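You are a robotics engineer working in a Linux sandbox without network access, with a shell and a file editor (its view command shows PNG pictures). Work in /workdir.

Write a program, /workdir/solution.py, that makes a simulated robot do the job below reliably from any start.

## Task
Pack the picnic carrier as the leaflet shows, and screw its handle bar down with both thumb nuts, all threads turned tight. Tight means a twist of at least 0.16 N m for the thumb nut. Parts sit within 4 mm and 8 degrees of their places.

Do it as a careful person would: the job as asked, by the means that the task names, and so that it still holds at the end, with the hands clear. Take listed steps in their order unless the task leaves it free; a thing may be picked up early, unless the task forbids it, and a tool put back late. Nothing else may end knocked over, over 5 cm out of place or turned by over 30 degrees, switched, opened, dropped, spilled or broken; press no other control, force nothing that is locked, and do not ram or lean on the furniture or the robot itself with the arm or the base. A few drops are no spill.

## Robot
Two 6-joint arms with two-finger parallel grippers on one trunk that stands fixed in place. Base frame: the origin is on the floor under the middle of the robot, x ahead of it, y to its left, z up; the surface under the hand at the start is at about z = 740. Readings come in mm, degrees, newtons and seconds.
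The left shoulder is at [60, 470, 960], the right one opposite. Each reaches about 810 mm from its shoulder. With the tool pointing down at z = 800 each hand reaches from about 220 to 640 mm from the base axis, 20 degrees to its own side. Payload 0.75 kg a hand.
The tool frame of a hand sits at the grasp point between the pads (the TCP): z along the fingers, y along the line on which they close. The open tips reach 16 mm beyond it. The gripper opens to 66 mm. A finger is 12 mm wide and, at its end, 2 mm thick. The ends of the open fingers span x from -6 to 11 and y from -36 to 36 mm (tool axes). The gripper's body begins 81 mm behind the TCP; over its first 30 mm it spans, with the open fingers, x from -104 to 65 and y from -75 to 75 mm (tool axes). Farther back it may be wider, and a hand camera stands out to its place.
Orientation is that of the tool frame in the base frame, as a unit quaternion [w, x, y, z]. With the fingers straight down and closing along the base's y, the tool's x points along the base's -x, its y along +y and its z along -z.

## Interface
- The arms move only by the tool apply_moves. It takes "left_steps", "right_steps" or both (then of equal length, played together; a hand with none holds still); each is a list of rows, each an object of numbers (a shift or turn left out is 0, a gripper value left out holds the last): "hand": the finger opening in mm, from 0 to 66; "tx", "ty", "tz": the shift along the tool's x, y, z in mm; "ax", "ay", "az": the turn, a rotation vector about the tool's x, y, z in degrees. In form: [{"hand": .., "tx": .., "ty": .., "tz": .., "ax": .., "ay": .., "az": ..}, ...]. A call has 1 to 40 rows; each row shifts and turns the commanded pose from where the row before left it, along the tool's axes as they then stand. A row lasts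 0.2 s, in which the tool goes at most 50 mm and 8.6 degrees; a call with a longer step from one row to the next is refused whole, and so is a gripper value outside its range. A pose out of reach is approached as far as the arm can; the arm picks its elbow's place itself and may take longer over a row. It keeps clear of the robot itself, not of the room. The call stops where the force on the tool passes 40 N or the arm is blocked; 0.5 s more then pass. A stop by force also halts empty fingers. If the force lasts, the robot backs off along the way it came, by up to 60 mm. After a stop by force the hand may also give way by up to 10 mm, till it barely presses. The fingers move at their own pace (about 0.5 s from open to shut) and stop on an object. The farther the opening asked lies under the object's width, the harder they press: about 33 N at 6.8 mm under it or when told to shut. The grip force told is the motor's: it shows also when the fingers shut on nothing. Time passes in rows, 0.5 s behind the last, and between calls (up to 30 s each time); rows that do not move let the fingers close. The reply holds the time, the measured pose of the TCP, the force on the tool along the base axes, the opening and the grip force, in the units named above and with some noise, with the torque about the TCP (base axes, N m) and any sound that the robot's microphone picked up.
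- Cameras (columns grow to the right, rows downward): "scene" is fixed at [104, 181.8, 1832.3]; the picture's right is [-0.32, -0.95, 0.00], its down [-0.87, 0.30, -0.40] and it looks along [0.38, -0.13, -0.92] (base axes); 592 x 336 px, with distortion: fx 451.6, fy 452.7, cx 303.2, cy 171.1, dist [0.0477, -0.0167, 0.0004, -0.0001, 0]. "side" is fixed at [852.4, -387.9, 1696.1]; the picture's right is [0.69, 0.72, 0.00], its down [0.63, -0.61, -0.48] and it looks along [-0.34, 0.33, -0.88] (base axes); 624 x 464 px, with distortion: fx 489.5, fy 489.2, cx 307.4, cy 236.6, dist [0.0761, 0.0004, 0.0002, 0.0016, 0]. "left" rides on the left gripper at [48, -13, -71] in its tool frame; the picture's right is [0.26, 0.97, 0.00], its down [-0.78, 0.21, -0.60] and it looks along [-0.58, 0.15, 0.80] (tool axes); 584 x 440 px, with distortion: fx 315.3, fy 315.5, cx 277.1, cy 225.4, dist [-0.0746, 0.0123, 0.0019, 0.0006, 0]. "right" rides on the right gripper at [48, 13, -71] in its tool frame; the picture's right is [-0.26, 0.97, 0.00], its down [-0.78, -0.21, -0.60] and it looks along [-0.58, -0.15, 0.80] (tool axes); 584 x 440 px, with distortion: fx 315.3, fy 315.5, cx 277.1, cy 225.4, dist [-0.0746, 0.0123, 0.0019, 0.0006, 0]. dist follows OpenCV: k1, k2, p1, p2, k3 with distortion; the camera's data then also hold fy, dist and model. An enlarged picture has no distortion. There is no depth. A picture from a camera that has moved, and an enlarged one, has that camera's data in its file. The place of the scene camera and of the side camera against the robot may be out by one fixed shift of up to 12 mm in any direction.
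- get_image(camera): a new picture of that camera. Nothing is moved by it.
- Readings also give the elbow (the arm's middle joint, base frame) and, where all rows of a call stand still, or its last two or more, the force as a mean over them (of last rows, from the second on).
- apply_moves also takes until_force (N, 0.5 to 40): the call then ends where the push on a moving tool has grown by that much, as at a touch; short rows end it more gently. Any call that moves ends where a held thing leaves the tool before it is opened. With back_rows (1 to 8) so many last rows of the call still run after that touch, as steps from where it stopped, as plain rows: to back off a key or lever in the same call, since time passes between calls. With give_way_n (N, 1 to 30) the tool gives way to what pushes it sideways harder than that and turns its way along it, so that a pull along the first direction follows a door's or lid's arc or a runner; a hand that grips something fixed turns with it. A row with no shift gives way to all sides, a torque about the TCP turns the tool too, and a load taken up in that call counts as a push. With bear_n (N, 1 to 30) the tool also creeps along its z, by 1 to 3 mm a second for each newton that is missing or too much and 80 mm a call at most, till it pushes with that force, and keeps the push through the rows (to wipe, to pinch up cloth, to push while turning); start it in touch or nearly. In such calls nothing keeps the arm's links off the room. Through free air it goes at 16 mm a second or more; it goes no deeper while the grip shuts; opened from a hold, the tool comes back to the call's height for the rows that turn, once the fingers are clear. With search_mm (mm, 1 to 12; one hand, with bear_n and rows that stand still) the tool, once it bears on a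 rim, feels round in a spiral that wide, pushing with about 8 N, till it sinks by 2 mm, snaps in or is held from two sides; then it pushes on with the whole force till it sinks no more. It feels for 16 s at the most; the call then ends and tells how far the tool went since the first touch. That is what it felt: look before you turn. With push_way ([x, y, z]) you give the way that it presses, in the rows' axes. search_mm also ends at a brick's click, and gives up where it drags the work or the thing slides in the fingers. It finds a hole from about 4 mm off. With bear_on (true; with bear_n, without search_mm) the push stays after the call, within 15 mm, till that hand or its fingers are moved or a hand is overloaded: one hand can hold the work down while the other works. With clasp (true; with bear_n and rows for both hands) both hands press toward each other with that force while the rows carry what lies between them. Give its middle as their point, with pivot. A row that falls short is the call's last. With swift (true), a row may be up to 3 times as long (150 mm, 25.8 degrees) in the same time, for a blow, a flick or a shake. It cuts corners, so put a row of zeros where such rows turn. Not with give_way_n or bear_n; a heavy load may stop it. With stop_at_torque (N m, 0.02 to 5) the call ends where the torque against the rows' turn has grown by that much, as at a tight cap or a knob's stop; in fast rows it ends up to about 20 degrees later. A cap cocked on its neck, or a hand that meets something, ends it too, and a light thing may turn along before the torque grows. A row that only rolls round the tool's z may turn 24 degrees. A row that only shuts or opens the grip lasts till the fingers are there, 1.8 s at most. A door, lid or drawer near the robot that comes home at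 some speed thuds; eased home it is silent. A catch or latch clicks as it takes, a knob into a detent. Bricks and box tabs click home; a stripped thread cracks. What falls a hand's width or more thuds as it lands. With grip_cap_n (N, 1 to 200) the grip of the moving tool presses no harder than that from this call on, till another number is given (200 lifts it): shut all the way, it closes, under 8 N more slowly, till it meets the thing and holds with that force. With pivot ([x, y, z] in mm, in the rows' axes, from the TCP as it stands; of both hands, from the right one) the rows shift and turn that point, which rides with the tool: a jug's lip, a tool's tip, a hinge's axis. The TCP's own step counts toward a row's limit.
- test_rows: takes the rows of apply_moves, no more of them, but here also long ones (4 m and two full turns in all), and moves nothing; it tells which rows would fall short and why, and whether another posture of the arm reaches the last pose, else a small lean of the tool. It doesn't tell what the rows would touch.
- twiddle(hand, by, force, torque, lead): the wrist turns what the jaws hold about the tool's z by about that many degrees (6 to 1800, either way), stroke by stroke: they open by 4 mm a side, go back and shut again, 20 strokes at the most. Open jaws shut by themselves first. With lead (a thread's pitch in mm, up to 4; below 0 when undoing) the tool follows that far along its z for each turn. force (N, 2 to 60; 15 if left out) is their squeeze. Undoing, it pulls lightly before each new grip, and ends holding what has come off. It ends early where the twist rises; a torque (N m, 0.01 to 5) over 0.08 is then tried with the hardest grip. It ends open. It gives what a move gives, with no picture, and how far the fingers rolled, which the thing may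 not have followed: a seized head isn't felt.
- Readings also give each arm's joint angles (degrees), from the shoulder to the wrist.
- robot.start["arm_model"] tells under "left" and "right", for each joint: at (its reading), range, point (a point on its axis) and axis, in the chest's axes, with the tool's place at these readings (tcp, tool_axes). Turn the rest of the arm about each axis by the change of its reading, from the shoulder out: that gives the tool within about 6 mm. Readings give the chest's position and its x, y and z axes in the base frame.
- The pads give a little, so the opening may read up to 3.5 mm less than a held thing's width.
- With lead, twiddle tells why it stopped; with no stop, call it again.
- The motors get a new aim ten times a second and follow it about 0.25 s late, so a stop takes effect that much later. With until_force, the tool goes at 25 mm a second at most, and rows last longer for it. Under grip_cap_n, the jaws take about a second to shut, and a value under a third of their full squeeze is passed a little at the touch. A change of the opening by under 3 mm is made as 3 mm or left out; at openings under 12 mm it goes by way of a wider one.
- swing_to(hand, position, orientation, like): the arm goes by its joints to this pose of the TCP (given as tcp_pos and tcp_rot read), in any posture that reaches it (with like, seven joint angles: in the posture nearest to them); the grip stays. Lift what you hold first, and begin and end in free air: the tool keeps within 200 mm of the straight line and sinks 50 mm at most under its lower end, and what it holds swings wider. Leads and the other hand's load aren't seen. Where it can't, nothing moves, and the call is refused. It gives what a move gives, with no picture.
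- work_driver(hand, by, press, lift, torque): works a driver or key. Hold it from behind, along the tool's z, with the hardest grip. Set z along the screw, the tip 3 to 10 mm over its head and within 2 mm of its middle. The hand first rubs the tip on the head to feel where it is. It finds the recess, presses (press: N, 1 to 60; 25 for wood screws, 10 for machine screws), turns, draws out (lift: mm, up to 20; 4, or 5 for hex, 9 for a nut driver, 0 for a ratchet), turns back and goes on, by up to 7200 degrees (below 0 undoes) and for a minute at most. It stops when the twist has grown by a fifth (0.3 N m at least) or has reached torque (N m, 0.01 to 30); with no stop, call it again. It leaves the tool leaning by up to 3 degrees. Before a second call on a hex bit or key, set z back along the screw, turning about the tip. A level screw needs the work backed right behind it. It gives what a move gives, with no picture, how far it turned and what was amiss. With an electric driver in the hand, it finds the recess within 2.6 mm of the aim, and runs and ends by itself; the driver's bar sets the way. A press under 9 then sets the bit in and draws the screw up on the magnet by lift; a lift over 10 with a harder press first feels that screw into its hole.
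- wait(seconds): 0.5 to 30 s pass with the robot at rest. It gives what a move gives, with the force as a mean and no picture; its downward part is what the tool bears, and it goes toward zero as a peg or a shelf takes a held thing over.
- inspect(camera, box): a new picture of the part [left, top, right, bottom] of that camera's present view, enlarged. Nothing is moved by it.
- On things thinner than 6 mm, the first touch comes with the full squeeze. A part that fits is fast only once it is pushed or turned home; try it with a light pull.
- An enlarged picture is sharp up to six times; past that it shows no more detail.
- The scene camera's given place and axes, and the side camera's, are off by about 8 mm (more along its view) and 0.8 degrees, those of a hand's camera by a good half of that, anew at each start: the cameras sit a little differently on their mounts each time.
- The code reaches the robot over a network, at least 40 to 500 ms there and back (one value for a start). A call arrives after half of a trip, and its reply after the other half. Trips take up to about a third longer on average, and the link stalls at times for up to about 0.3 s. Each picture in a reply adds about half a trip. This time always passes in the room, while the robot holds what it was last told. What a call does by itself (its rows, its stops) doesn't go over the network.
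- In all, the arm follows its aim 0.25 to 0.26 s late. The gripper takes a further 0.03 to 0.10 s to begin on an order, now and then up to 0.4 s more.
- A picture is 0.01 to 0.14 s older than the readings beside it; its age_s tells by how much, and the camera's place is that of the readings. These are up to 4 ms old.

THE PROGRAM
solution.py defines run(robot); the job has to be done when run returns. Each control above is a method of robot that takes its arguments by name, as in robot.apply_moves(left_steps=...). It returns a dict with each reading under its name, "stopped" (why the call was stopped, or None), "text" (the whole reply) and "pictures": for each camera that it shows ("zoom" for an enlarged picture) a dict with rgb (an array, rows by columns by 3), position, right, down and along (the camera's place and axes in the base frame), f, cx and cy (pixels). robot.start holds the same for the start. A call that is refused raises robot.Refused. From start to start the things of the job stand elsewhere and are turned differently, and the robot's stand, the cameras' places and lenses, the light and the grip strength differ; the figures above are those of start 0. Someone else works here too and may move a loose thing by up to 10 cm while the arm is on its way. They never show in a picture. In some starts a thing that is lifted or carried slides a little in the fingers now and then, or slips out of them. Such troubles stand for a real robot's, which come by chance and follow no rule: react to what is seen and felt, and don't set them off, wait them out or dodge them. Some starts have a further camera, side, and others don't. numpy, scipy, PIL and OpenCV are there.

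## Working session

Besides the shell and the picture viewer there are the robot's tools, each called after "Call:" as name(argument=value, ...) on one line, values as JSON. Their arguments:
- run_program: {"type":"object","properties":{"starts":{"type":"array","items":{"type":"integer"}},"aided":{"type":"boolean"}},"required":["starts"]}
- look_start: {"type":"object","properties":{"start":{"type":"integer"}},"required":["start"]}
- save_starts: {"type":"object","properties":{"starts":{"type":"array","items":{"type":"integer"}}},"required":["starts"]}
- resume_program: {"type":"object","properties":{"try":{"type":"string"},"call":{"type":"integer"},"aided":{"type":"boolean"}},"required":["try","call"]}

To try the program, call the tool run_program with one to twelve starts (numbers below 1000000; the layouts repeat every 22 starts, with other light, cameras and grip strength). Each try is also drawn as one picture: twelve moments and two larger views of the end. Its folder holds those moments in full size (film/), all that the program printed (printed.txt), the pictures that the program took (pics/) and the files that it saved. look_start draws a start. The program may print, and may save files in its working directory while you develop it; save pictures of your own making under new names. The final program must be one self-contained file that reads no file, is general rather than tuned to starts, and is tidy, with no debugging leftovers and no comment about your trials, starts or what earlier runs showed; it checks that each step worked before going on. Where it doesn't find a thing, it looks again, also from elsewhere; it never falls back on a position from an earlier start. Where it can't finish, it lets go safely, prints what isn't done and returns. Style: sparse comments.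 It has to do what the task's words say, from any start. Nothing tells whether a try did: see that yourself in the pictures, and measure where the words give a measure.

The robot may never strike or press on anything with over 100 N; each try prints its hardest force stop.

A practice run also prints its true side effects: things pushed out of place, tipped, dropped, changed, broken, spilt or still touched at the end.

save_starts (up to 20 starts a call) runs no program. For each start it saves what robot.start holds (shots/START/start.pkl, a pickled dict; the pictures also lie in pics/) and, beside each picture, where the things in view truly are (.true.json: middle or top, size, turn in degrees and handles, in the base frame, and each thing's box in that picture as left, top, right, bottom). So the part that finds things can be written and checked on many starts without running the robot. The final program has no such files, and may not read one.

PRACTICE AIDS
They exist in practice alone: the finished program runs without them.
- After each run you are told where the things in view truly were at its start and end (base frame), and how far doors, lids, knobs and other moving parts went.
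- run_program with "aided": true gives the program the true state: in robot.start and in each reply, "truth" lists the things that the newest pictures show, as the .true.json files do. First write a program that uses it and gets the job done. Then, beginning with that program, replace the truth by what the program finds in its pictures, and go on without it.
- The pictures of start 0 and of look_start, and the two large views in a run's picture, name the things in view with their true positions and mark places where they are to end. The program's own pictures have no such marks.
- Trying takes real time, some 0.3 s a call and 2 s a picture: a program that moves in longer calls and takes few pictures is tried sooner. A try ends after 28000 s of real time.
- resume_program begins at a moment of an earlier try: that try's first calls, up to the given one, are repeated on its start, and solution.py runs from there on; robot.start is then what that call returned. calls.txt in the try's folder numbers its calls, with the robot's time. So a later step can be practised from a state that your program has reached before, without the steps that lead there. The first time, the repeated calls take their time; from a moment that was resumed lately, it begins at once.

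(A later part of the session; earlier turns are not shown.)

```bash
cd /workdir && ls && wc -l src/*.py && cat build.sh && ls runs | tail -20
```

```text
build.sh
dev
lay.py
mont.py
pics
runs
shots
solution.py
src
src_032
src_037
src_040
start0
   173 src/a_geom.py
   181 src/b_parts.py
   142 src/c_vision.py
   149 src/c_wfinder.py
   213 src/d_arm.py
   107 src/e_calib.py
   352 src/f_plan.py
   467 src/g_cell.py
   393 src/h_job.py
    11 src/z_main.py
  2188 total
#!/bin/sh
# usage: build.sh dev [checkpoint.pkl] [extra.py] | build.sh
cd /workdir
if [ -n "$1" ]; then
  cat src/[a-y]_*.py dev/main.py $3 > solution.py
  [ -n "$2" ] && [ "$2" != - ] && python3 -c "import sys,zlib,base64;print('STATE=%r'%base64.b64encode(zlib.compress(open('$2','rb').read())))" >> solution.py
else cat src/[a-z]_*.py | grep -v '#D$' > solution.py; fi
python3 -c "import ast;ast.parse(open('solution.py').read())"
040_start26
040_start27
040_start29
040_start33
040_start34
040_start35
040_start36
040_start37
041_start38
041_start39
041_start40
041_start41
041_start44
041_start45
041_start46
041_start47
041_start48
041_start49
041_start50
041_start51
```

```bash
cd /workdir && cat src/g_cell.py
```

```text
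class Cell:
    """The arms, the things, and how they are found and moved about."""

    def __init__(self, robot):
        self.robot = robot
        self.arms = [Arm(robot, side) for side in ('left', 'right')]
        for arm in self.arms:
            arm.both = self.arms
        self.frame, self.leaflet = Thing('frame'), Thing('leaflet')
        self.parts = [Thing(name) for name, seats in STEPS for _ in seats]
        self.calibration, self.desk = Calibration(self.arms), DESK
        self.cameras = {name: View(picture) for name, picture in robot.start['pictures'].items() if name in ('scene', 'side')}

    def things(self, *but):
        return [thing for thing in [self.frame, self.leaflet] + self.parts if thing.T is not None and thing not in but]

    def points(self, *but):
        return np.vstack([TRUNK] + [thing.crown for thing in self.things(*but) if not thing.lost])

    def packed(self):
        return [part for part in self.parts if part.seat is not None]

    def carrier(self):
        return Group([(self.frame.shape, np.eye(4))] + [(part.shape, part.seat) for part in self.packed()])

    def set_frame(self, T):
        self.frame.T = T
        for part in self.packed():
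            part.T = T @ part.seat

    def travel(self, arm, T, gap=None, speed=200.0, margin=18.0):
        for other in self.arms:
            if other is not arm and not other.parked:
                self.park(other)
        self.go(arm, within_reach(arm, T[None])[0], gap, speed, margin)

    def go(self, arm, q, gap=None, speed=200.0, margin=18.0):
        path = route(arm, q, self.points(arm.load), max(gap or 0, arm.gap), margin)
        arm.follow(timed(arm, path, speed), gap)

    def park(self, arm):
        """Rest the hand by the robot, where it hides least from the scene camera."""
        side, desk = np.sign(arm.shoulder[1]), grid((250, -600), (700, 600), 25)
        rests = [pose((80, side * 225, 1130), spin(2, roll - side * 85.0) @ spin(1, 180.0)) for roll in (0, 50, -50, 100, -100)]
        rest = max(rests, key=lambda T: self.cameras['scene'].unhidden(desk, [(Shape(HAND), T, 10.0)]).sum())
        self.go(arm, arm.joints(rest), None if arm.load else 66, 300.0, 30.0)
        arm.parked = True

    def park_both(self):
        for arm in self.arms:
            if not arm.parked:
                self.park(arm)

    def furnish(self, view, *but):
        """The view with the known things in it."""
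        view = copy.copy(view)
        view.bodies = view.bodies + [(thing.shape, thing.T, 1.0) for thing in self.things(*but) if not thing.lost
                                     and view.inside(view.pixels(put(thing.T, thing.hull.corners)), -60).any()]
        return view

    def fixed_view(self, camera, box=None):
        view = photograph(self.robot, camera, box)
        view.T, view.bodies = self.cameras[camera].T, [body for arm in self.arms for body in bodies_of(arm)]
        return view

    def register(self, views, doubt):
        """Correct the pose that the views share, so that they show the carrier where it is known to be."""
        sights = [(self.furnish(view, self.frame, *self.packed()), self.carrier()) for view in views]
        start = locate(*sights[0], self.frame.T, 35, doubt, (-1.5, 0, 1.5)).T if doubt[0] > 10 else self.frame.T
        fit = Fit(sights, start, doubt, self.frame.T, WIDE)
        trace('register', fit.score, fit.count, offset(fit.T, self.frame.T), show='reg', view=sights[0][0], items=[(sights[0][1], fit.T)]) #D
        if fit.score > 0.3:
            for view in views:
                view.T = self.frame.T @ inv(fit.T) @ view.T
        return fit.score > 0.3

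    def overview(self, camera):
        """The table in nine enlarged pictures."""
        self.park_both()
        wide = self.fixed_view(camera)
        box = wide.box_round(np.vstack([grid(*DESK, 20), grid(*DESK, 20) + 120 * Z]))
        size = (box[2:] - box[:2]) * 0.36
        corners = [box[:2] + (box[2:] - box[:2] - size) * [i, j] for i in (0, 0.5, 1) for j in (0, 0.5, 1)]
        view = mosaic(wide, [self.fixed_view(camera, np.r_[corner, corner + size]) for corner in corners])
        if self.calibration.sights and not self.frame.lost:
            self.register([view], np.array([20, 20, 10, 0.6, 0.6, 0.7]))
            self.cameras[camera].T = view.T
        return view

    def outlooks(self, near):
        """Ever more views of the table: the fixed cameras', then the hands'."""
        for camera in sorted(self.cameras):
            yield self.overview(camera)
        for target in [near] + sorted(grid((350, -450), (650, 500), 180), key=lambda p: norm(p - near)):
            arm = self.arms[int(target[1] < 0)]
            postures = vantages(arm, target)
            if len(postures):
                self.travel(arm, arm.tool(postures[strain(arm, arm.tool(postures)).argmin()]), 66)
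                yield arm.look()

    def close_views(self, thing, T):
        """Enlarged hand views of the thing at T, from three sides."""
        middle, views = put(T, Z * thing.height / 2), []
        arm = self.arms[int(middle[1] < 0)]
        tools = arm.tool(vantages(arm, middle))
        ways = unit((tools @ arm.eye)[:, :3, 3] - middle)
        others = Group([(other.shape, other.T) for other in self.things(thing) if not other.lost])
        cost = strain(arm, tools) / 20 + 0.5 * (others.hit(middle + 0 * ways, ways, 3) < np.inf)
        apart = np.full(len(ways), 0.7)
        for _ in range(min(3, len(ways))):
            k = (apart - cost).argmax()
            apart = np.minimum(apart, norm(ways - ways[k], axis=1))
            self.travel(arm, tools[k], 66)
            views.append(arm.look(arm.look().box_round(middle + np.r_[np.eye(3), -np.eye(3)] * (thing.radius + 60))))
        return views

    def is_twin(self, thing, T):
        middle = Z * thing.height / 2
        return any(norm(put(other.T, middle) - put(T, middle)) < other.radius + 8
                   for other in self.things(thing) if other.name == thing.name and not other.lost)

    def may_stand(self, thing, T):
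        """Whether the pose is new: not that of the thing's twin, not found empty before, not on the table within something else."""
        if self.is_twin(thing, T) or any(norm(T[:3, 3] - p) < 12 for p in thing.not_at):
            return False
        foot = np.r_[put(T, Z * thing.height / 2)[:2], TABLE + 8]
        return not (aground(thing.kind, T) and any(other.holds(foot) for other in self.things(thing) if not other.lost))

    def ground(self, thing, spots):
        """The heights at which the thing would be held up over the spots."""
        points, reach = self.points(thing), 0.6 * min(thing.radius, 77)
        return [points[near, 2].max(initial=TABLE) for near in cKDTree(points[:, :2]).query_ball_point(spots[:, :2], reach)]

    def on_table(self, finder, thing, area, doubt, yaws=None):
        """The thing's best fit on the table, or None."""
        fit = finder.find(thing, *area, doubt, yaws, lambda T: self.may_stand(thing, resting(thing.kind, T)))
        if fit:
            eye, T = finder.view.T[:3, 3], resting(thing.kind, fit.T)
            ray = fit.T[:3, 3] - eye
            fit.T = pose(eye + ray * (T[2, 3] - eye[2]) / ray[2], T[:3, :3])
        return fit

    def study(self, thing, T):
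        """The merit and the pose of the thing near T, as close views agree on it."""
        finders, p, starts = [Finder(self.furnish(view, thing)) for view in self.close_views(thing, T)], T[:3, 3], [T]
        for finder in finders:
            for fit in finder.adrift(thing, p - 50, p + 50, functools.partial(self.ground, thing))[:4]:
                starts += [shifted(fit.T, k * unit(fit.T[:3, 3] - finder.view.T[:3, 3])) for k in (-15, 0, 15)]
        fits = [consensus(finders, thing, start) for start in starts]
        merit, T = max((fit for fit in fits if not self.is_twin(thing, fit[1])), key=lambda fit: fit[0], default=(0, T))
        for finder in finders: trace('  study', thing.name, merit, T[:3, 3], tilt_of(T), show='study', view=finder.view, items=[(thing.shape, T)]) #D
        return merit, resting(thing.kind, T) if aground(thing.kind, T) else T

    def track_down(self, finder, thing, fit):
        """The merit and the pose of a part that may have dropped, given its best fit on the table."""
        p = thing.T[:3, 3]
        others = finder.adrift(thing, p - 140, p + 140, functools.partial(self.ground, thing))
        fits = [fit] * bool(fit) + [other for other in others if other.merit > 0.2 and self.may_stand(thing, other.T)][:1]
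        trace('  leads', [(round(float(f.merit), 2), f.T[:3, 3].round().tolist(), round(tilt_of(f.T))) for f in fits]) #D
        for lead in sorted(fits, key=lambda lead: -lead.merit):
            if self.may_stand(thing, lead.T):
                merit, T = self.study(thing, lead.T)
                if merit > 0.17:
                    return 1.0, T
                thing.not_at.append(lead.T[:3, 3])
        return 0, None

    def seek(self, finder, view, thing):
        """The merit and the pose of the thing's best likeness in the view."""
        finder.view = self.furnish(view, thing, *self.packed() * (thing is self.frame))
        doubt = np.array([15, 15, 6, 0.5, 0.5, 6])
        if thing is self.frame and self.packed():
            fit = max((locate(finder.view, self.carrier(), shifted(thing.T, (x, y, 0)), 50, doubt, range(-28, 29, 4))
                       for x in (-70, 0, 70) for y in (-70, 0, 70)), key=lambda fit: fit.score * (fit.count > 200))
            return fit.score * (fit.score > 0.4 and fit.count > 200), resting('frame', fit.T)
        if thing is self.leaflet:
            fit = self.on_table(finder, thing, ((640, -400), (950, 400)), doubt, range(-12, 13, 3))
        else:
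            fit = self.on_table(finder, thing, np.clip(self.desk + [[-110], [110]], *DESK), doubt)
        trace('search', thing.name, fit and fit.merit, fit and fit.T[:3, 3], fit and tilt_of(fit.T)) #D
        if thing.shaken and thing in self.parts:
            return self.track_down(finder, thing, fit)
        return (fit.merit, fit.T) if fit else (0, None)

    def search(self, wanted):
        """Find the lost ones of these things. A doubtful likeness counts only when no view shows a better one."""
        missing = sorted((thing for thing in wanted if thing.lost), key=lambda thing: (thing.kind == 'shaker', -thing.radius))
        near = np.r_[next((thing.T[:2, 3] for thing in missing if thing.T is not None), (450, 0)), TABLE]
        doubtful = []
        for view in self.outlooks(near) if missing else ():
            finder = Finder(view)
            for thing in (thing for thing in missing if thing.lost):
                merit, T = self.seek(finder, view, thing)
                if merit > 0.32:
                    thing.T, thing.lost = T, False
                elif merit:
                    doubtful.append((merit, thing, T))
            trace('searched', show='search', view=view, items=[(t.shape, t.T) for t in self.things() if not t.lost]) #D
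            if not any(thing.lost for thing in missing):
                break
        for _, thing, T in sorted(doubtful, key=lambda sighting: -sighting[0]):
            if thing.lost and self.may_stand(thing, T):
                thing.T, thing.lost = T, False
        self.set_frame(self.frame.T)
        for thing in (thing for thing in missing if thing.lost):
            mishap, thing.not_at = Again if thing.not_at else Trouble, []
            raise mishap(f'the {thing.name} is nowhere to be seen')

    def calibrate(self, count):
        """Look at the frame from several sides with each hand."""
        key, doubt = len(self.calibration.places), np.array([20, 20, 20, 5, 5, 5])
        for arm in self.arms:
            views = []
            for k, q in enumerate(telling_views(arm, self.frame.T, count)):
                self.travel(arm, arm.tool(q), (66, 30, 50)[k % 3], 300.0)
                views.append(arm.look())
            if key == 0:
                self.calibration.set_mount(arm, find_mount(arm, views))
            earlier = list(self.calibration.sights)
            for _ in range(2):
                self.calibration.sights = list(earlier)
                for view in views:
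                    F = self.calibration.places.get(key, self.frame.T)
                    fit = Finder(self.furnish(arm.hang(view), self.frame)).find(
                        self.frame, F[:2, 3] - 90, F[:2, 3] + 90, doubt, yaw_of(F) + np.arange(-9, 10, 3))
                    trace('calib', arm.side, fit and fit.score, fit and offset(fit.T, F), quiet=True) #D
                    if fit and fit.score > 0.4:
                        self.calibration.add(arm, view, fit, key)
                        self.calibration.solve()
            trace('calibrated', arm.side, len(self.calibration.sights) - len(earlier), arm.zero, offset(arm.eye, arm.told_eye)[:3], 'res', np.sqrt(np.mean([offset(arm.tool(q) @ arm.eye @ M, self.calibration.places[k]) ** 2 for b, q, M, w, k in self.calibration.sights if b is arm], 0))) #D
            if len(self.calibration.sights) - len(earlier) < count / 2:
                self.frame.lost = True
                raise Again(f'the {arm.side} hand does not see the frame')
        self.set_frame(self.calibration.places[key])

    def spot(self, view, thing):
        """Find a loose thing in a hand's view, at or near where it was. False if that place is out of sight."""
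        finder, was, p = Finder(self.furnish(view, thing)), thing.T, thing.T[:3, 3]
        radius, doubt = (10, ON_TABLE) if aground(thing.kind, was) else (5, ADRIFT / 8)
        fit = finder.rate(thing, locate(finder.view, thing.shape, was, radius, doubt), True)
        hidden, least = fit.shown < 0.3, 0.13 if thing.shaken else 0.17
        if fit.merit < 0.45 and not hidden:
            other = self.on_table(finder, thing, (p - 125, p + 125), ON_TABLE)
            if other and other.merit > fit.merit and (other.score > 1.25 * fit.score or fit.merit < least):
                fit = other
        trace('spot', thing.name, fit.merit, fit.score, offset(fit.T, thing.T), fit.shown, show='spot', view=finder.view, items=[(thing.shape, fit.T)]) #D
        if fit.merit < least and hidden:
            return False
        if fit.merit < least or abs(tilt_of(fit.T) - tilt_of(was)) > 10:
            thing.lose()
            raise Again(f'the {thing.name} is not as it was')
        T = resting(thing.kind, fit.T) if aground(thing.kind, fit.T) else fit.T
        spun = yaw_of(inv(was) @ T)
        thing.T, thing.lost = T @ level((0, 0, 0), wrap(spun, thing.shape.period or 1e-6) - spun), False
        return True

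    def see_carrier(self, arm, view, again=True):
        """Correct the carrier's pose by a hand's view, if that shows enough of it."""
        sight = self.furnish(view, self.frame, *self.packed()), self.carrier()
        doubt = np.array([3, 3, 1.5, 0.3, 0.3, 1.2])
        fit = Fit([sight], self.frame.T, doubt, resting('frame', self.frame.T), WIDE[2:])
        if fit.count < 90:
            trace('  carrier hidden', fit.score, fit.count, offset(fit.T, self.frame.T)) #D
            return
        variances, ways = np.linalg.eigh(fit.doubt[:2, :2])
        if variances[1] > 0.6 ** 2:
            # Edges that all run one way don't tell how far along them the carrier stands.
            firm = block_diag(ways @ np.diag([9, 0.01]) @ ways.T, np.diag(doubt[2:] ** 2))
            fit = Fit([sight], self.frame.T, firm, resting('frame', self.frame.T), WIDE[2:])
        if fit.score < 0.45:
            other = locate(*sight, resting('frame', self.frame.T), 20, doubt * [4, 4, 1, 1, 1, 3], (-4, -2, 0, 2, 4))
            if other.score * min(other.count / fit.count, 1) > max(fit.score + 0.08 + 20 / fit.count, 0.3):
                fit = other
        trace('  carrier', fit.score, fit.count, offset(fit.T, self.frame.T), show='carrier', view=sight[0], items=[(sight[1], fit.T)]) #D
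        if fit.score > 0.2:
            self.set_frame(fit.T)
        elif again:
            self.see_carrier(arm, arm.look(), False)
        else:
            self.frame.lost = True
            raise Again('the carrier is not where it was')

    def see_load(self, arm):
        """Measure how the load sits in the fingers, where it may have slid. Returns the view and how well it fits."""
        view, load = arm.look(), arm.load
        T, R, pad = view.tool @ load.held, view.tool[:3, :3], put(view.tool, load.grip.pad)
        L = block_diag(R, R)
        L[:3, 3:] = np.radians(np.cross(R.T, T[:3, 3] - pad)).T
        sight = self.furnish(view, load), load.shape
        fit = Fit([sight], T, L @ np.diag(np.square([0.8, 0.5, 0.7, 1, 1.2, 1])) @ L.T, None, WIDE)
        first, loose = fit, L @ np.diag(np.square([4, 0.7, 4, 1.5, 4, 1.5])) @ L.T
        for enough, swings in ((0.62, range(-24, 25, 6)), (0.4, [s * a for a in range(30, 91, 6) for s in (1, -1)])):
            if fit.score < enough:
                swung = [pose(pad, turn(R[:, 1] * a)) @ pose(-pad) @ T for a in swings]
                others = [Fit([sight], start, loose, None, WIDE[2:])
                          for S in swung for _, start in slide(*sight, S, 16, R.T[[0, 2]], 2)]
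                # Things slide along the fingers rather than across them.
                across = [put(inv(view.tool) @ other.T @ inv(load.held), load.grip.pad)[0] - load.grip.pad[0] for other in others]
                better = [other for other, x in zip(others, across) if other.count > 0.6 * first.count
                          and other.score > max(fit.score * (1.2 + min(abs(x) / 25, 0.25)), 0.36)]
                fit = max(better, key=lambda other: other.count * (other.score - 0.25), default=fit)
        trace('  held', fit.score, fit.count, offset(inv(view.tool) @ fit.T @ load.grip.G @ pose(load.grip.pad), pose(load.grip.pad)), 'gap', arm.gap, show='held', view=sight[0], items=[(load.shape, fit.T)]) #D
        load.T, load.held = fit.T, inv(view.tool) @ fit.T
        return view, fit.score

    def take(self, arm, thing, grip):
        was = thing.T
        above = was @ grip.G @ pose((15, 0, -85))
        self.travel(arm, shifted(above, Z * rise_of_hand(above, 66, self.points(), 10)), 66)
        self.spot(arm.look(), thing)
        change = offset(thing.T, was)
        if norm(change[:3]) > 8 or norm(change[3:]) > 5:
            raise Again(f'the {thing.name} stands elsewhere')
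        tool, up = thing.T @ grip.G, thing.T[:3, 2] if tilt_of(thing.T) < 45 else Z
        self.travel(arm, shifted(tool, 25 * up), grip.opening, 120.0, 3.0)
        arm.settle(shifted(tool, 25 * up), 1.5, grip.pad, 2)
        near = Finder(self.furnish(arm.look(), thing))
        fit = near.rate(thing, Fit([(near.view, thing.shape)], thing.T, np.array([2, 2, 1, 0.5, 0.5, 1.5]), None, WIDE), True)
        trace('  near', thing.name, fit.merit, fit.score, fit.shown, fit.count, offset(fit.T, thing.T), show='near', view=near.view, items=[(thing.shape, fit.T)]) #D
        if fit.merit < 0.08 * min(fit.shown / 0.6, 1):
            raise Again(f'the {thing.name} is no longer under the hand')
        if thing.kind in ('shaker', 'frame'):
            arm.move(shifted(tool, 5 * up), 40)
            arm.settle(shifted(tool, 5 * up), 0.8, grip.pad)
        arm.move(tool, 30, learn=False)
        if arm.T[2, 3] > tool[2, 3] + 8:
            raise Again(f'the fingers met something at the {thing.name}')
        if thing is not self.frame:
            arm.settle(tool, 1.0, grip.pad, 5)
        miss = offset(inv(arm.T) @ tool, np.eye(4))
        arm.fingers(0, grip_cap_n=15 if thing.kind in ('cup', 'nut') else 200)
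        arm.fingers(0)
        trace('took', thing.name, arm.side, 'tilt', grip.tilt, 'gap', arm.gap, miss, 'q', arm.q.round()) #D
        if not -4 < arm.gap - grip.width < 2.5 or arm.gap < 1.5:
            raise Again(f'the {thing.name} is not in the fingers')
        arm.load, thing.grip, thing.not_at = thing, grip, []
        thing.held = nudged(np.eye(4), miss * [1, 0, 1, 0, 1, 0]) @ inv(grip.G)

    def let_go(self, arm):
        """Open the fingers a little, draw the hand out upwards and open it wide."""
        arm.load = None
        arm.fingers(min(arm.gap + RELEASE + 1, 66))
        start = arm.T
        rise = max(rise_of_hand(start, 66, self.points(), 8), 60)
        path = within_reach(arm, np.array([shifted(start, Z * up) for up in np.linspace(0, rise, 12)]))
        arm.follow(timed(arm, path, 80.0))
        arm.fingers(66)

    def put_down(self, arm, T, grip):
        """Stand the load on the table at T, coming with this grip. If it meets something on the way down, it is left there."""
        load = arm.load
        T, held = T @ grip.G @ inv(load.grip.G), load.held
        self.travel(arm, shifted(T, 25 * Z) @ inv(held))
        self.see_load(arm)
        tool = T @ inv(load.held)
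        if tilt_of(inv(held) @ load.held) > 10 and strain(arm, tool) + tightness(tool, arm.gap + RELEASE, self.points(load)) > 20:
            raise Again(f'the {load.name} has swung in the fingers')
        with contextlib.suppress(Again):
            arm.move(shifted(tool, 6 * Z), 40)
            arm.move(shifted(tool, -3 * Z), 15, learn=False)
            trace('  down', offset(arm.T @ load.held, T)) #D
            arm.move(arm.T, 15, learn=False)
        load.shaken |= not aground(load.kind, shifted(load.T, -5 * Z))
        self.let_go(arm)
        load.T = resting(load.kind, T)
        self.spot(arm.look(), load)

    def shift(self, thing, transfer):
        self.take(transfer.arm, thing, transfer.take)
        self.put_down(transfer.arm, transfer.T, transfer.leave)

    def unload(self, arm):
        """Put the load on the nearest free spot that the grip allows, upright if it can, or else as it hangs."""
        load = arm.load
        points, turns = self.points(load), np.array([level((0, 0, 0), a) for a in range(0, 360, load.shape.period or 15)])
        for stance in stances(load.kind) + [touching(load.kind, load.T[:3, :3])]:
            spots, cost = free_spots(load, self.desk, points, self.frame.crown, stance)
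            tools = spots[:, None] @ turns @ inv(load.held)
            cost = (cost + norm(spots[:, :2, 3] - load.T[:2, 3], axis=1) / 100)[:, None] + strain(arm, tools)
            cost[tools[..., 2, 2] > -0.4] = np.inf
            for k in np.argsort(cost, None)[:300]:
                tool = tools[np.unravel_index(k, cost.shape)]
                if cost.flat[k] < 25 and tightness(tool, load.grip.width + RELEASE, points) < 1:
                    return self.put_down(arm, tool @ load.held, load.grip)
        raise Trouble(f'there is no room to put the {load.name} down')

    def make_room(self, wanted):
        """Move a loose part that hems the wanted one in, or else the nearest that may. False if there is none to move."""
        tree, gaps = cKDTree(wanted.crown[:, :2]), {}
        for part in (part for part in self.parts if part.seat is None and part is not wanted):
            frees = taking_costs(self.arms, wanted, self.things(part)).min() < np.inf
            gaps[part] = tree.query(part.crown[:, :2])[0].min() - part.height - 100 * frees
        for part in sorted((part for part in gaps if gaps[part] < 30), key=gaps.get):
            points = self.points(part)
            spots, stop_cost = free_spots(part, self.desk, points, self.frame.crown)
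            spots = spots[(stop_cost < REGRIP + 2) & (tree.query(spots[:, :2, 3])[0] > part.radius + part.height + 90)]
            transfer = relay(Reach(self.arms, part.kind, part.T, points), Reach(self.arms, part.kind, spots, points))
            if transfer.arm:
                self.shift(part, transfer)
                return True
        return False

    def advance(self, part, transfer):
        if transfer.arm:
            self.shift(part, transfer)
        elif not self.make_room(part):
            raise Trouble(f'no grip takes the {part.name} where it is')

    def put_right(self, part):
        """Stand a part that has dropped on the bare table again, turning it upright a quarter turn at a time."""
        for _ in range(8):
            fallen = bool(tilt_of(part.T) > 45)
            if not fallen and aground(part.kind, part.T):
                return
            points, kind = self.points(part), 'fallen ' * fallen + part.kind
            (spots, cost), (beds, stop_cost) = (free_spots(part, self.desk, points, self.frame.crown, stances(part.kind)[k])
                                                for k in (0, int(fallen)))
            source, target, between = (Reach(self.arms, kind, poses, points) for poses in (part.T, spots, beds))
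            target.add(cost - REGRIP + norm(spots[:, :2, 3] - part.T[:2, 3], axis=1) / 150)
            transfer = relay(source, target, [between] * 2, stop_cost)
            trace('put right', part.name, tilt_of(part.T), transfer.cost, transfer.stops, transfer.arm and transfer.take.tilt) #D
            self.advance(part, transfer)
        raise Trouble(f'the {part.name} can not be stood up')

    def clear_hand(self, arm):
        if arm.load and arm.load is not self.frame:
            arm.move(shifted(arm.T, 25 * Z), 40, learn=False)
        elif arm.load or rise_of_hand(arm.T, 66, self.points(), 5):
            self.let_go(arm)
        arm.sync()
        if arm.load:
            self.unload(arm)

    def recover(self):
        """Get the hands empty and clear, find what is lost and stand up what has fallen."""
        for arm in self.arms:
            if not arm.parked:
                self.clear_hand(arm)
        self.search([self.frame])
        if self.calibration.sights:
            self.search([self.leaflet] + self.parts)
            for part in sorted(self.parts, key=lambda part: -part.T[2, 3]):
                if part.seat is None:
                    self.put_right(part)

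    def persist(self, action, *arguments):
        """Do the action, starting it over after each mishap."""
        for attempt in range(12):
            try:
                if attempt:
                    self.recover()
                return action(*arguments)
            except (Again, ValueError, self.robot.Refused) as mishap:
                reason = str(mishap)
                if not isinstance(mishap, Again): traceback.print_exc(file=OUT()); print('BUG', repr(mishap)) #D
                trace('AGAIN', reason) #D
        raise Trouble(reason)

    def withdraw(self):
        """Put down whatever is held and take the hands away, as far as that can be done."""
        for arm, _ in itertools.product(self.arms, range(3)):
            with contextlib.suppress(Again, Trouble, self.robot.Refused):
                if not arm.parked:
                    self.clear_hand(arm)
                    self.park(arm)
```

```bash
cd /workdir && cat src/h_job.py src/z_main.py
```

```text
AIMS = [(0, 0), (0, 0), (1.5, 0), (-1.5, 0), (0, 1.5), (0, -1.5), (0, 0)]


def seated(kind, miss, play=np.inf):
    """Whether a part that misses its seat by so much is all the way in. A shallow foot must be in on all sides."""
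    if kind in SHALLOW:
        return norm(miss[:2]) < play and miss[2] + 50 * np.radians(np.abs(miss[3:5]).max()) < 2.7
    return norm(miss[:2]) < play and miss[2] < 4 and norm(miss[3:5]) < 7


class Job(Cell):
    """The leaflet's steps."""

    def undone(self):
        return [part.name for part in self.parts if part.seat is None or (part.kind == 'nut' and not part.tight)]

    def prepare(self):
        for arm in self.arms:
            arm.sync()
        self.persist(self.search, [self.frame, self.leaflet])
        self.persist(self.calibrate, 5)
        self.leaflet.lost = True
        self.persist(self.search, [self.leaflet] + self.parts)
        self.measure_desk()
        checkpoint(self, 'surveyed') #D

    def measure_desk(self):
        """The table is sure to reach as far as the things on it do."""
        rims = np.vstack([put(thing.T, thing.footprint)[:, :2] for thing in self.things()])
        self.desk = np.array([rims.min(0), rims.max(0)])

    def place_frame(self):
        """Bring the frame to where the hands reach all of it."""
        station = choose_station(self.arms, self.desk, self.frame, self.things(self.frame))
        trace('station', self.frame.T[:2, 3], yaw_of(self.frame.T), '->', station[:2, 3], yaw_of(station)) #D
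        start = self.frame.T
        for _ in range(16):
            if self.persist(self.work_towards, station):
                break
        if self.frame.T is not start:
            self.persist(self.calibrate, 3)

    def work_towards(self, station):
        """Clear one part, or move the frame. True when nothing is left to do."""
        left = offset(station, self.frame.T)
        arrived = norm(left[:2]) < 8 and abs(left[5]) < 4
        path = slide_path(self.frame.T, self.frame.T if arrived else station, 25)
        choices = [choice for name, seats in STEPS for choice in self.clearings(name, seats, path)]
        transfer, part = min(choices, key=lambda choice: choice[0].cost, default=(None, None))
        if transfer and transfer.arm:
            trace('clear', part.name, transfer.cost, part.T[:2, 3], '->', transfer.T[:2, 3]) #D
            self.shift(part, transfer)
            return False
        for _, part in choices:
            hemmed = taking_costs(self.arms, part, self.things()).min() == np.inf
            if hemmed and (arrived or in_the_way(path, part)) and self.make_room(part):
                return False
        if not arrived:
            self.carry_frame(path)
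        return arrived

    def clearings(self, name, seats, path):
        """Transfers for the parts of this name that are in the frame's way, or from where the packed carrier bars their way."""
        parts = [part for part in self.parts if part.name == name]
        kind, carrier = parts[0].kind, np.vstack([TRUNK, put(path[-1], carrier_before(name))])
        swept = np.vstack([put(T, self.frame.footprint) for T in path])
        targets = [Reach(self.arms, kind, path[-1] @ pose(seat + Z * FITS[kind].early), carrier, True) for seat in seats]
        direct = {(part, target): relay(Reach(self.arms, kind, part.T, carrier), target).cost for part in parts for target in targets}
        order = min(itertools.permutations(parts), key=lambda order: sum(min(direct[pair], 30) for pair in zip(order, targets)))
        for part, target in zip(order, targets):
            cost, now = np.inf if in_the_way(path, part) else direct[part, target], self.points(part)
            if cost > target.cost.min() + REGRIP + 3:
                spots, stop_cost = free_spots(part, self.desk, now, swept)
                early, late = (Reach(self.arms, kind, spots, points) for points in (now, np.vstack([now, carrier])))
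                transfer = relay(Reach(self.arms, kind, part.T, now), target, [late, early, early], stop_cost, 1)
                if transfer.cost + 3 <= cost:
                    yield transfer, part

    def carry_frame(self, path):
        """Pinch the frame and take it, just off the table, as far along the path as one grip allows."""
        frame = self.frame
        cost = np.maximum.accumulate(strains(self.arms, 'frame', path)[..., 0]) + of_grips('frame', 'cost')[:, 0]
        cost += np.linspace(25, 0, len(path))[:, None, None]
        cost[:4] = np.inf
        posts = put(inv(frame.T), frame.crown[frame.crown[:, 2] > TABLE + 40])
        for k in np.argsort(cost, None):
            end, a, row = np.unravel_index(k, cost.shape)
            arm, grip = self.arms[a], grips_on('frame')[row, 0]
            if cost.flat[k] == np.inf:
                raise Trouble('no hand can move the frame')
            others = posts[norm(posts[:, :2] - put(grip.G, grip.pad)[:2], axis=1) > 30]
            if all(tightness(T @ grip.G, grip.opening, np.vstack([self.points(frame), put(T, others)])) < 1 for T in path[:end + 1]):
                break
        trace('carry', arm.side, row, end, cost.flat[k]) #D
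        self.take(arm, frame, grip)
        start, hover = frame.T, 0
        while put(grip.G, grip.pad)[2] < 100 and frame.T[2, 3] < start[2, 3] + 2.5 and hover < 25:
            hover += 5
            arm.follow([arm.joints(shifted(start, hover * Z) @ inv(frame.held))], learn=False)
        trace('  lifted', hover, offset(frame.T, start)) #D
        way = np.array([shifted(T, hover * Z) @ inv(frame.held) for T in slide_path(start, path[end], 40)])
        arm.follow(timed(arm, arm.joints(way), 50.0), learn=False)
        lag = offset(path[end], frame.T) * [1, 1, 0, 0, 0, 1]
        lead = nudged(path[end], lag.clip(-15, 15)) @ inv(frame.held)
        arm.follow(arm.line(shifted(lead, hover * Z), 30, way[-1]), learn=False)
        trace('  carried', lag, offset(frame.T, path[end]), arm.gap) #D
        arm.move(resting('frame', frame.T) @ inv(frame.held), 15, learn=False)
        self.let_go(arm)
        frame.T = resting('frame', frame.T)
        self.spot(arm.look(), frame)

    def seat_for(self, kind, seat):
        """The seat's pose in the frame's axes, as near to its place as the tier or flask under it allows."""
        under = [part for part in self.packed() if part.kind in ('tier', 'flask') and norm(part.seat[:2, 3] - seat[:2]) < 10]
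        if not under:
            return pose(seat)
        below = max(under, key=lambda part: part.seat[2, 3])
        top, play = put(below.seat, Z * below.height)[:2], 0.3 if kind == 'divider' else 0.7
        yaw = wrap(yaw_of(below.seat), 90) if below.kind == 'tier' else 0
        return level((*np.clip(seat[:2], top - play, top + play), seat[2]), yaw - np.clip(yaw, -0.4, 0.4))

    def fetch(self, name, seats):
        """Take one of the loose parts of this name so that it can go on one of the seats."""
        kind = name.split()[-1]
        ends = np.array([self.frame.T @ shifted(self.seat_for(kind, seat), FITS[kind].early * Z) for seat in seats])
        for _ in range(5):
            choices = []
            for part in (part for part in self.parts if part.name == name and part.seat is None):
                points = self.points(part)
                source, target = Reach(self.arms, kind, part.T, points), Reach(self.arms, kind, ends, points, True)
                transfer = relay(source, target)
                if transfer.cost > source.taking_costs().min() + target.cost.min() + REGRIP:
                    spots, stop_cost = free_spots(part, self.desk, points, self.frame.crown)
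                    transfer = relay(source, target, [Reach(self.arms, kind, spots, points)] * 3, stop_cost)
                choices.append((transfer, part))
            transfer, part = min(choices, key=lambda choice: choice[0].cost)
            trace('fetch', name, transfer.cost, transfer.stops, transfer.arm and transfer.T[:2, 3]) #D
            if not transfer.arm and not part.shaken:
                part.lose()
                raise Again(f'no grip takes the {name} where it seems to be')
            if not transfer.arm or transfer.stops:
                self.advance(part, transfer)
            else:
                if kind in SHALLOW:
                    # In the hand, this part hides the carrier.
                    self.travel(transfer.arm, shifted(transfer.T @ transfer.leave.G, 50 * Z), 66)
                    self.see_carrier(transfer.arm, transfer.arm.look())
                self.take(transfer.arm, part, transfer.take)
                return transfer.arm, seats[norm(ends - transfer.T, axis=(1, 2)).argmin()], transfer.leave
        raise Again(f'no grip takes the {name} to its place')

    def observe(self, arm, S):
        """Measure the load and the carrier, and make sure that this hold still takes the load to the seat S."""
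        part, (view, score) = arm.load, self.see_load(arm)
        if score < 0.2:
            raise Again(f'the {part.name} can not be made out in the fingers')
        self.see_carrier(arm, view)
        askew, tool = tilt_of(inv(part.grip.G @ part.held)), self.frame.T @ shifted(S, FITS[part.kind].early * Z) @ inv(part.held)
        if askew > (7 if part.kind == 'nut' else 12) or rise_of_hand(tool, arm.gap, self.points(part), -1) or strain(arm, tool) == np.inf:
            trace('  askew', askew, rise_of_hand(tool, arm.gap, self.points(part), -1), strain(arm, tool)) #D
            raise Again(f'the {part.name} has slid too far in the fingers')

    def pack(self, name, seats):
        """Put one part of this name on one of the seats."""
        arm, seat, grip = self.fetch(name, seats)
        part, S = arm.load, self.seat_for(arm.load.kind, seat)
        S = S @ level((0, 0, 0), yaw_of(grip.G @ inv(part.grip.G)))
        if part.kind == 'nut':
            self.start_nut(arm, S)
        else:
            self.insert(arm, S)
        self.let_go(arm)
        self.confirm(arm, part, S)

    def insert(self, arm, S):
        """Lower the load onto the seat S, wiggling as it enters."""
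        part, (depth, early, probe, sway, twist) = arm.load, FITS[arm.load.kind]

        def goal(up, aside=(0, 0), yaw=0.0):
            return self.frame.T @ S @ level((*aside, up), yaw) @ inv(part.held)

        above = goal(depth + 15)
        self.travel(arm, shifted(above, Z * rise_of(arm, arm.joints(above), arm.gap, self.points(part), 18, part)))
        self.observe(arm, S)
        if arm.T[2, 3] > above[2, 3] + 25:
            arm.move(goal(depth + 15), 70)
        for attempt, aside in enumerate(AIMS):
            arm.move(goal(depth + 5), 40)
            self.observe(arm, S)
            if part.kind == 'bar':
                self.watch_bar(arm)
            arm.move(goal(depth + 2.5, aside), 20)
            arm.settle(goal(depth + 2.5, aside), 0.6, part.held[:3, 3])
            trace('  aligned', offset(arm.T @ part.held, goal(0) @ part.held)) #D
            bottom = early or (0.5 if part.kind == 'cup' else -3)
            low = max(depth - probe, bottom)
            phases = np.linspace(0, 1, 25)
            size = (1 + 0.5 * bool(attempt)) * np.minimum(1, 6 * np.minimum(phases, 1 - phases))
            wiggle = [goal(depth + 2 + s * (low - depth - 2), aside + k * sway * np.array([np.cos(6 * np.pi * s), np.sin(6 * np.pi * s)]),
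                           k * twist * np.sin(5 * np.pi * s)) for s, k in zip(phases, size)]
            arm.follow(arm.joints(np.array(wiggle)), learn=False)
            trace('  wiggled', low, offset(arm.T @ part.held, goal(0) @ part.held)) #D
            if low > bottom and (inv(self.frame.T @ S) @ part.T)[2, 3] < low + probe / 2 + 1:
                arm.move(goal(bottom), 20, learn=False)
            self.observe(arm, S)
            miss = offset(inv(self.frame.T) @ part.T, S)
            trace('  bottom', miss) #D
            # The depth of a shallow foot is hard to see while it is held; at the last try, a look after letting go decides.
            if seated(part.kind, miss - np.r_[early * Z, 0, 0, 0]) or (attempt == len(AIMS) - 1 and part.kind in SHALLOW and miss[2] < 6):
                arm.move(goal(miss[2] + 0.8), 15, learn=False)
                arm.settle(goal(miss[2] + 0.8), 0.7, part.held[:3, 3], 3 * (part.kind in ('tier', 'lid', 'cup')))
                trace('  centred', offset(inv(self.frame.T) @ part.T, S)) #D
                return
            arm.move(shifted(arm.T, Z * (depth + 5 - miss[2])), 20, learn=False)
        raise Again(f'the {part.name} does not go in')

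    def watch_bar(self, arm):
        """The hand's camera can't see the bar's ends, so a fixed camera tells how they stand to the studs."""
        bar, corners = arm.load, np.r_[np.eye(3), -np.eye(3)] * [70, 60, 20]
        for camera in sorted(self.cameras):
            boxes = [self.cameras[camera].box_round(put(self.frame.T, corners + [x, 0, 180])) for x in (POST - 20, 20 - POST)]
            views = [self.fixed_view(camera, box) for box in boxes]
            bar.T = arm.T @ bar.held
            if self.register(views, np.array([3, 3, 3, 0.4, 0.4, 0.4])):
                self.cameras[camera].T = views[0].T
                sights = [(self.furnish(view, bar), bar.shape) for view in views]
                fits = {x: Fit(sights, bar.T @ pose((x, 0, 0)), np.array([3, 3, 1, 1, 1, 1]), None, WIDE) for x in range(-20, 21, 4)}
                fit = fits[max(fits, key=lambda x: fits[x].count * (fits[x].score - 0.3) - abs(x) / 2)]
                trace('  bars', ' '.join(f'{f.score:.2f}/{f.count}/{(inv(bar.T) @ f.T)[0, 3]:.1f}' for f in fits.values()), show='bar2', view=sights[1][0], items=[(bar.shape, fit.T)]) #D
                trace('  bar', camera, fit.score, fit.count, offset(inv(self.frame.T) @ fit.T, inv(self.frame.T) @ bar.T), np.diag(fit.doubt) ** .5, show='bar', view=self.furnish(views[0], bar), items=[(bar.shape, fit.T)]) #D
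                if fit.score > 0.3 and np.diag(fit.doubt)[:2].max() < 0.8 ** 2:
                    bar.T, bar.held = fit.T, inv(arm.T) @ fit.T
                    return

    def confirm(self, arm, part, S):
        """Look whether the part that was let go sits on the seat S."""
        view = arm.look()
        part.T = self.frame.T @ S @ level((0, 0, 8 * (part.kind == 'nut')), yaw_of(inv(self.frame.T @ S) @ part.T))
        self.see_carrier(arm, view)
        finder = Finder(self.furnish(view, part))
        fit = finder.rate(part, Fit([(finder.view, part.shape)], part.T, np.array([3, 3, 4, 2, 2, 3]), None, WIDE), True)
        miss = offset(inv(self.frame.T) @ fit.T, S)
        trace('RESULT', part.name, fit.merit, fit.score, miss, show='result', view=finder.view, items=[(part.shape, fit.T)]) #D
        part.T = fit.T
        if part.kind in SHALLOW:
            return self.examine(part, S)
        if fit.merit < 0.12:
            part.lose()
            raise Again(f'the {part.name} did not stay')
        if part.kind != 'nut' and not seated(part.kind, miss, 3.2):
            raise Again(f'the {part.name} does not sit right')
        part.seat = inv(self.frame.T) @ fit.T

    def examine(self, part, S):
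        """A shallow foot may ride on the rim below it. Close views from three sides tell whether it sits in the seat S."""
        T, above = self.frame.T @ S, [other for other in self.packed() if other.kind == 'divider' and part.name == 'green tier']
        views, was, part.seat = self.close_views(part, T), part.T, None
        for view in views:
            self.register([view], np.array([2, 2, 1.5, 0.3, 0.3, 0.6]))
        finders = [Finder(self.furnish(view, part)) for view in views]
        starts = [was, T] + [T @ pose(p) for p in circle(5, 3, 4)]
        merit, part.T = max((consensus(finders, part, start) for start in starts), key=lambda fit: fit[0])
        miss = offset(inv(self.frame.T) @ part.T, S)
        miss[5] = wrap(miss[5], 90)
        for finder in finders: trace('EXAMINED', part.name, merit, miss, show='exam', view=finder.view, items=[(part.shape, part.T)]) #D
        if merit > 0.17 and seated(part.kind, miss, 3.2):
            part.seat = nudged(S, miss * [1, 1, 0, 0, 0, 1])
            return
        for other in above:
            other.seat = None
        if merit < 0.17:
            part.lose()
        raise Again(f'the {part.name} does not sit right')

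    def check_stack(self):
        """Make sure that the tiers have not been knocked askew. The topmost part tells."""
        stack = [part for part in self.packed() if part.kind in SHALLOW]
        if stack and not any(part.kind == 'bar' for part in self.packed()):
            self.examine(stack[-1], stack[-1].seat)

    def recover(self):
        super().recover()
        self.check_stack()

    def over_stud(self, arm, S, up, roll, held):
        """The tool pose that has a nut, sitting at held in the fingers, up over the seat S with the wrist at this roll."""
        T = level(put(self.frame.T @ S, up * Z))
        return T @ level((0, 0, 0), arm.joints(T @ inv(held))[5] - roll) @ inv(held)

    def start_nut(self, arm, S):
        """Set the held nut on its stud and turn it until the thread has it."""
        nut, depth = arm.load, FITS['nut'].depth

        def goal(up, roll=-130, aside=(0, 0)):
            return self.over_stud(arm, S @ pose((*aside, 0)), depth + up, roll, nut.held)

        self.travel(arm, goal(40))
        self.observe(arm, S)
        for aside in AIMS:
            self.travel(arm, goal(25), margin=3.0)
            self.observe(arm, S)
            arm.move(goal(2, aside=aside), 30)
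            arm.settle(goal(2, aside=aside), 0.5, nut.held[:3, 3])
            trace('  aligned', offset(inv(self.frame.T) @ arm.T @ nut.held, S)[:3]) #D
            turning = [goal(max(2 - k * 0.7, -5.5), -130 + 7.5 * k, aside) for k in range(38)]
            arm.follow(arm.joints(np.array(turning)), learn=False)
            self.observe(arm, S)
            miss = offset(inv(self.frame.T) @ nut.T, S)
            trace('  turned', miss[:3], arm.twist) #D
            if miss[2] < depth - 1.8 and norm(miss[:2]) < 3:
                arm.move(arm.T, 15, learn=False)
                return
            arm.move(shifted(arm.T, 12 * Z), 20, learn=False)
        raise Again('the nut does not start on its stud')

    def tighten(self, nut):
        """Run a started nut down, stroke by stroke, and turn it tight."""
        S = pose((np.sign(nut.seat[0, 3]) * POST, 0, POST_TOP + 10.5))
        centred, deep = (inv(Grip((0, 0, 9.5), 90, 0, 27, pad=(x, 0, 10)).G) for x in (0.5, 2.5))
        arm = min(self.arms, key=lambda arm: strain(arm, self.over_stud(arm, S, 5, 0, centred)))
        idle, up, home = [], nut.seat[2, 3] - S[2, 3], False
        self.travel(arm, self.over_stud(arm, S, up + 25, -140, centred), 44, margin=3.0)
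        for _ in range(20):
            self.see_carrier(arm, arm.look())
            tool = self.over_stud(arm, S, up, -60 if home else -145, deep if home else centred)
            arm.move(tool, 40)
            arm.settle(tool, 0.7, (0, 0, 10), 3)
            arm.fingers(0, grip_cap_n=200)
            trace('  grip', offset(arm.T, tool)[:3], arm.gap, 'up', up) #D
            if not 23 < arm.gap < 29:
                raise Again('the fingers miss the nut')
            # A hand that lags behind the sinking nut would lift the carrier and shake the tiers about.
            arm.follow([arm.joints(shifted(arm.T, -2 * Z))], learn=False)
            if home and self.twist_home(arm, np.median(idle) if idle else 0.15):
                nut.tight = True
                self.let_go(arm)
                return arm.sync()
            before = arm.q[5]
            if not home and arm.roll(290, 15.0, stop_at_torque=0.08):
                idle.append(arm.twist)
                up = max(up - 290 / 360, 0)
                trace('  stroke', arm.twist, arm.gap, arm.q[5]) #D
                # Fingertips that rest on the bar would walk off the nut as the wrist turns back.
                arm.follow([arm.q] * 3 + [arm.joints(shifted(arm.T, 6 * Z))], 44, False)
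                arm.roll(-290)
            else:
                trace('  met', arm.twist, arm.gap, arm.q[5] - before) #D
                up, home = max(up - (arm.q[5] - before) / 360, 0), not home
                arm.play([arm.aim, shifted(arm.aim, 10 * Z), shifted(arm.aim, 30 * Z)], 44)
                arm.sync()
                self.travel(arm, self.over_stud(arm, S, up + 25, -60 if home else -145, centred), margin=3.0)
            nut.seat = shifted(S, up * Z)
        raise Trouble('a nut does not come tight')

    def twist_home(self, arm, idle):
        """Turn on by small steps. True once the twist, less the wrist's own friction, is well over what is asked."""
        twists, gap = [0.0], arm.gap
        for _ in range(30):
            arm.roll(3.0 if twists[-1] < 0.08 else 1.0)
            twists.append(arm.twist - idle)
            if min(twists[-2:]) > 0.25 or arm.gap < gap - 2:
                break
        trace('  twists', idle, np.array(twists), gap, arm.gap) #D
        arm.roll(-2.0)
        return np.sort(twists)[-2] > 0.22

    def proceed(self):
        """Do the first of the leaflet's steps that is still open."""
        for nut in (part for part in self.packed() if part.kind == 'nut' and not part.tight):
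            checkpoint(self, 'tighten') #D
            return self.tighten(nut)
        for name, seats in STEPS:
            taken = [part.seat[:2, 3] for part in self.packed() if part.name == name]
            free = [seat for seat in seats if all(norm(p - seat[:2]) > 10 for p in taken)]
            if free:
                checkpoint(self, name) #D
                if name == 'bar':
                    self.check_stack()
                return self.pack(name, free)

    def work(self):
        self.prepare()
        self.place_frame()
        self.finish()

    def finish(self):
        for _ in range(30):
            self.persist(self.proceed)
            if not self.undone():
                return self.persist(self.park_both)
        raise Trouble('the parts do not stay in their places')


def run(robot):
    job = Job(robot)
    try:
        job.work()
    except Exception as trouble:
        print(f'Gave up: {trouble}. Not done: {", ".join(job.undone()) or "taking the hands away"}.')
        job.withdraw()
    else:
        print('The carrier is packed and both nuts are tight.')
```

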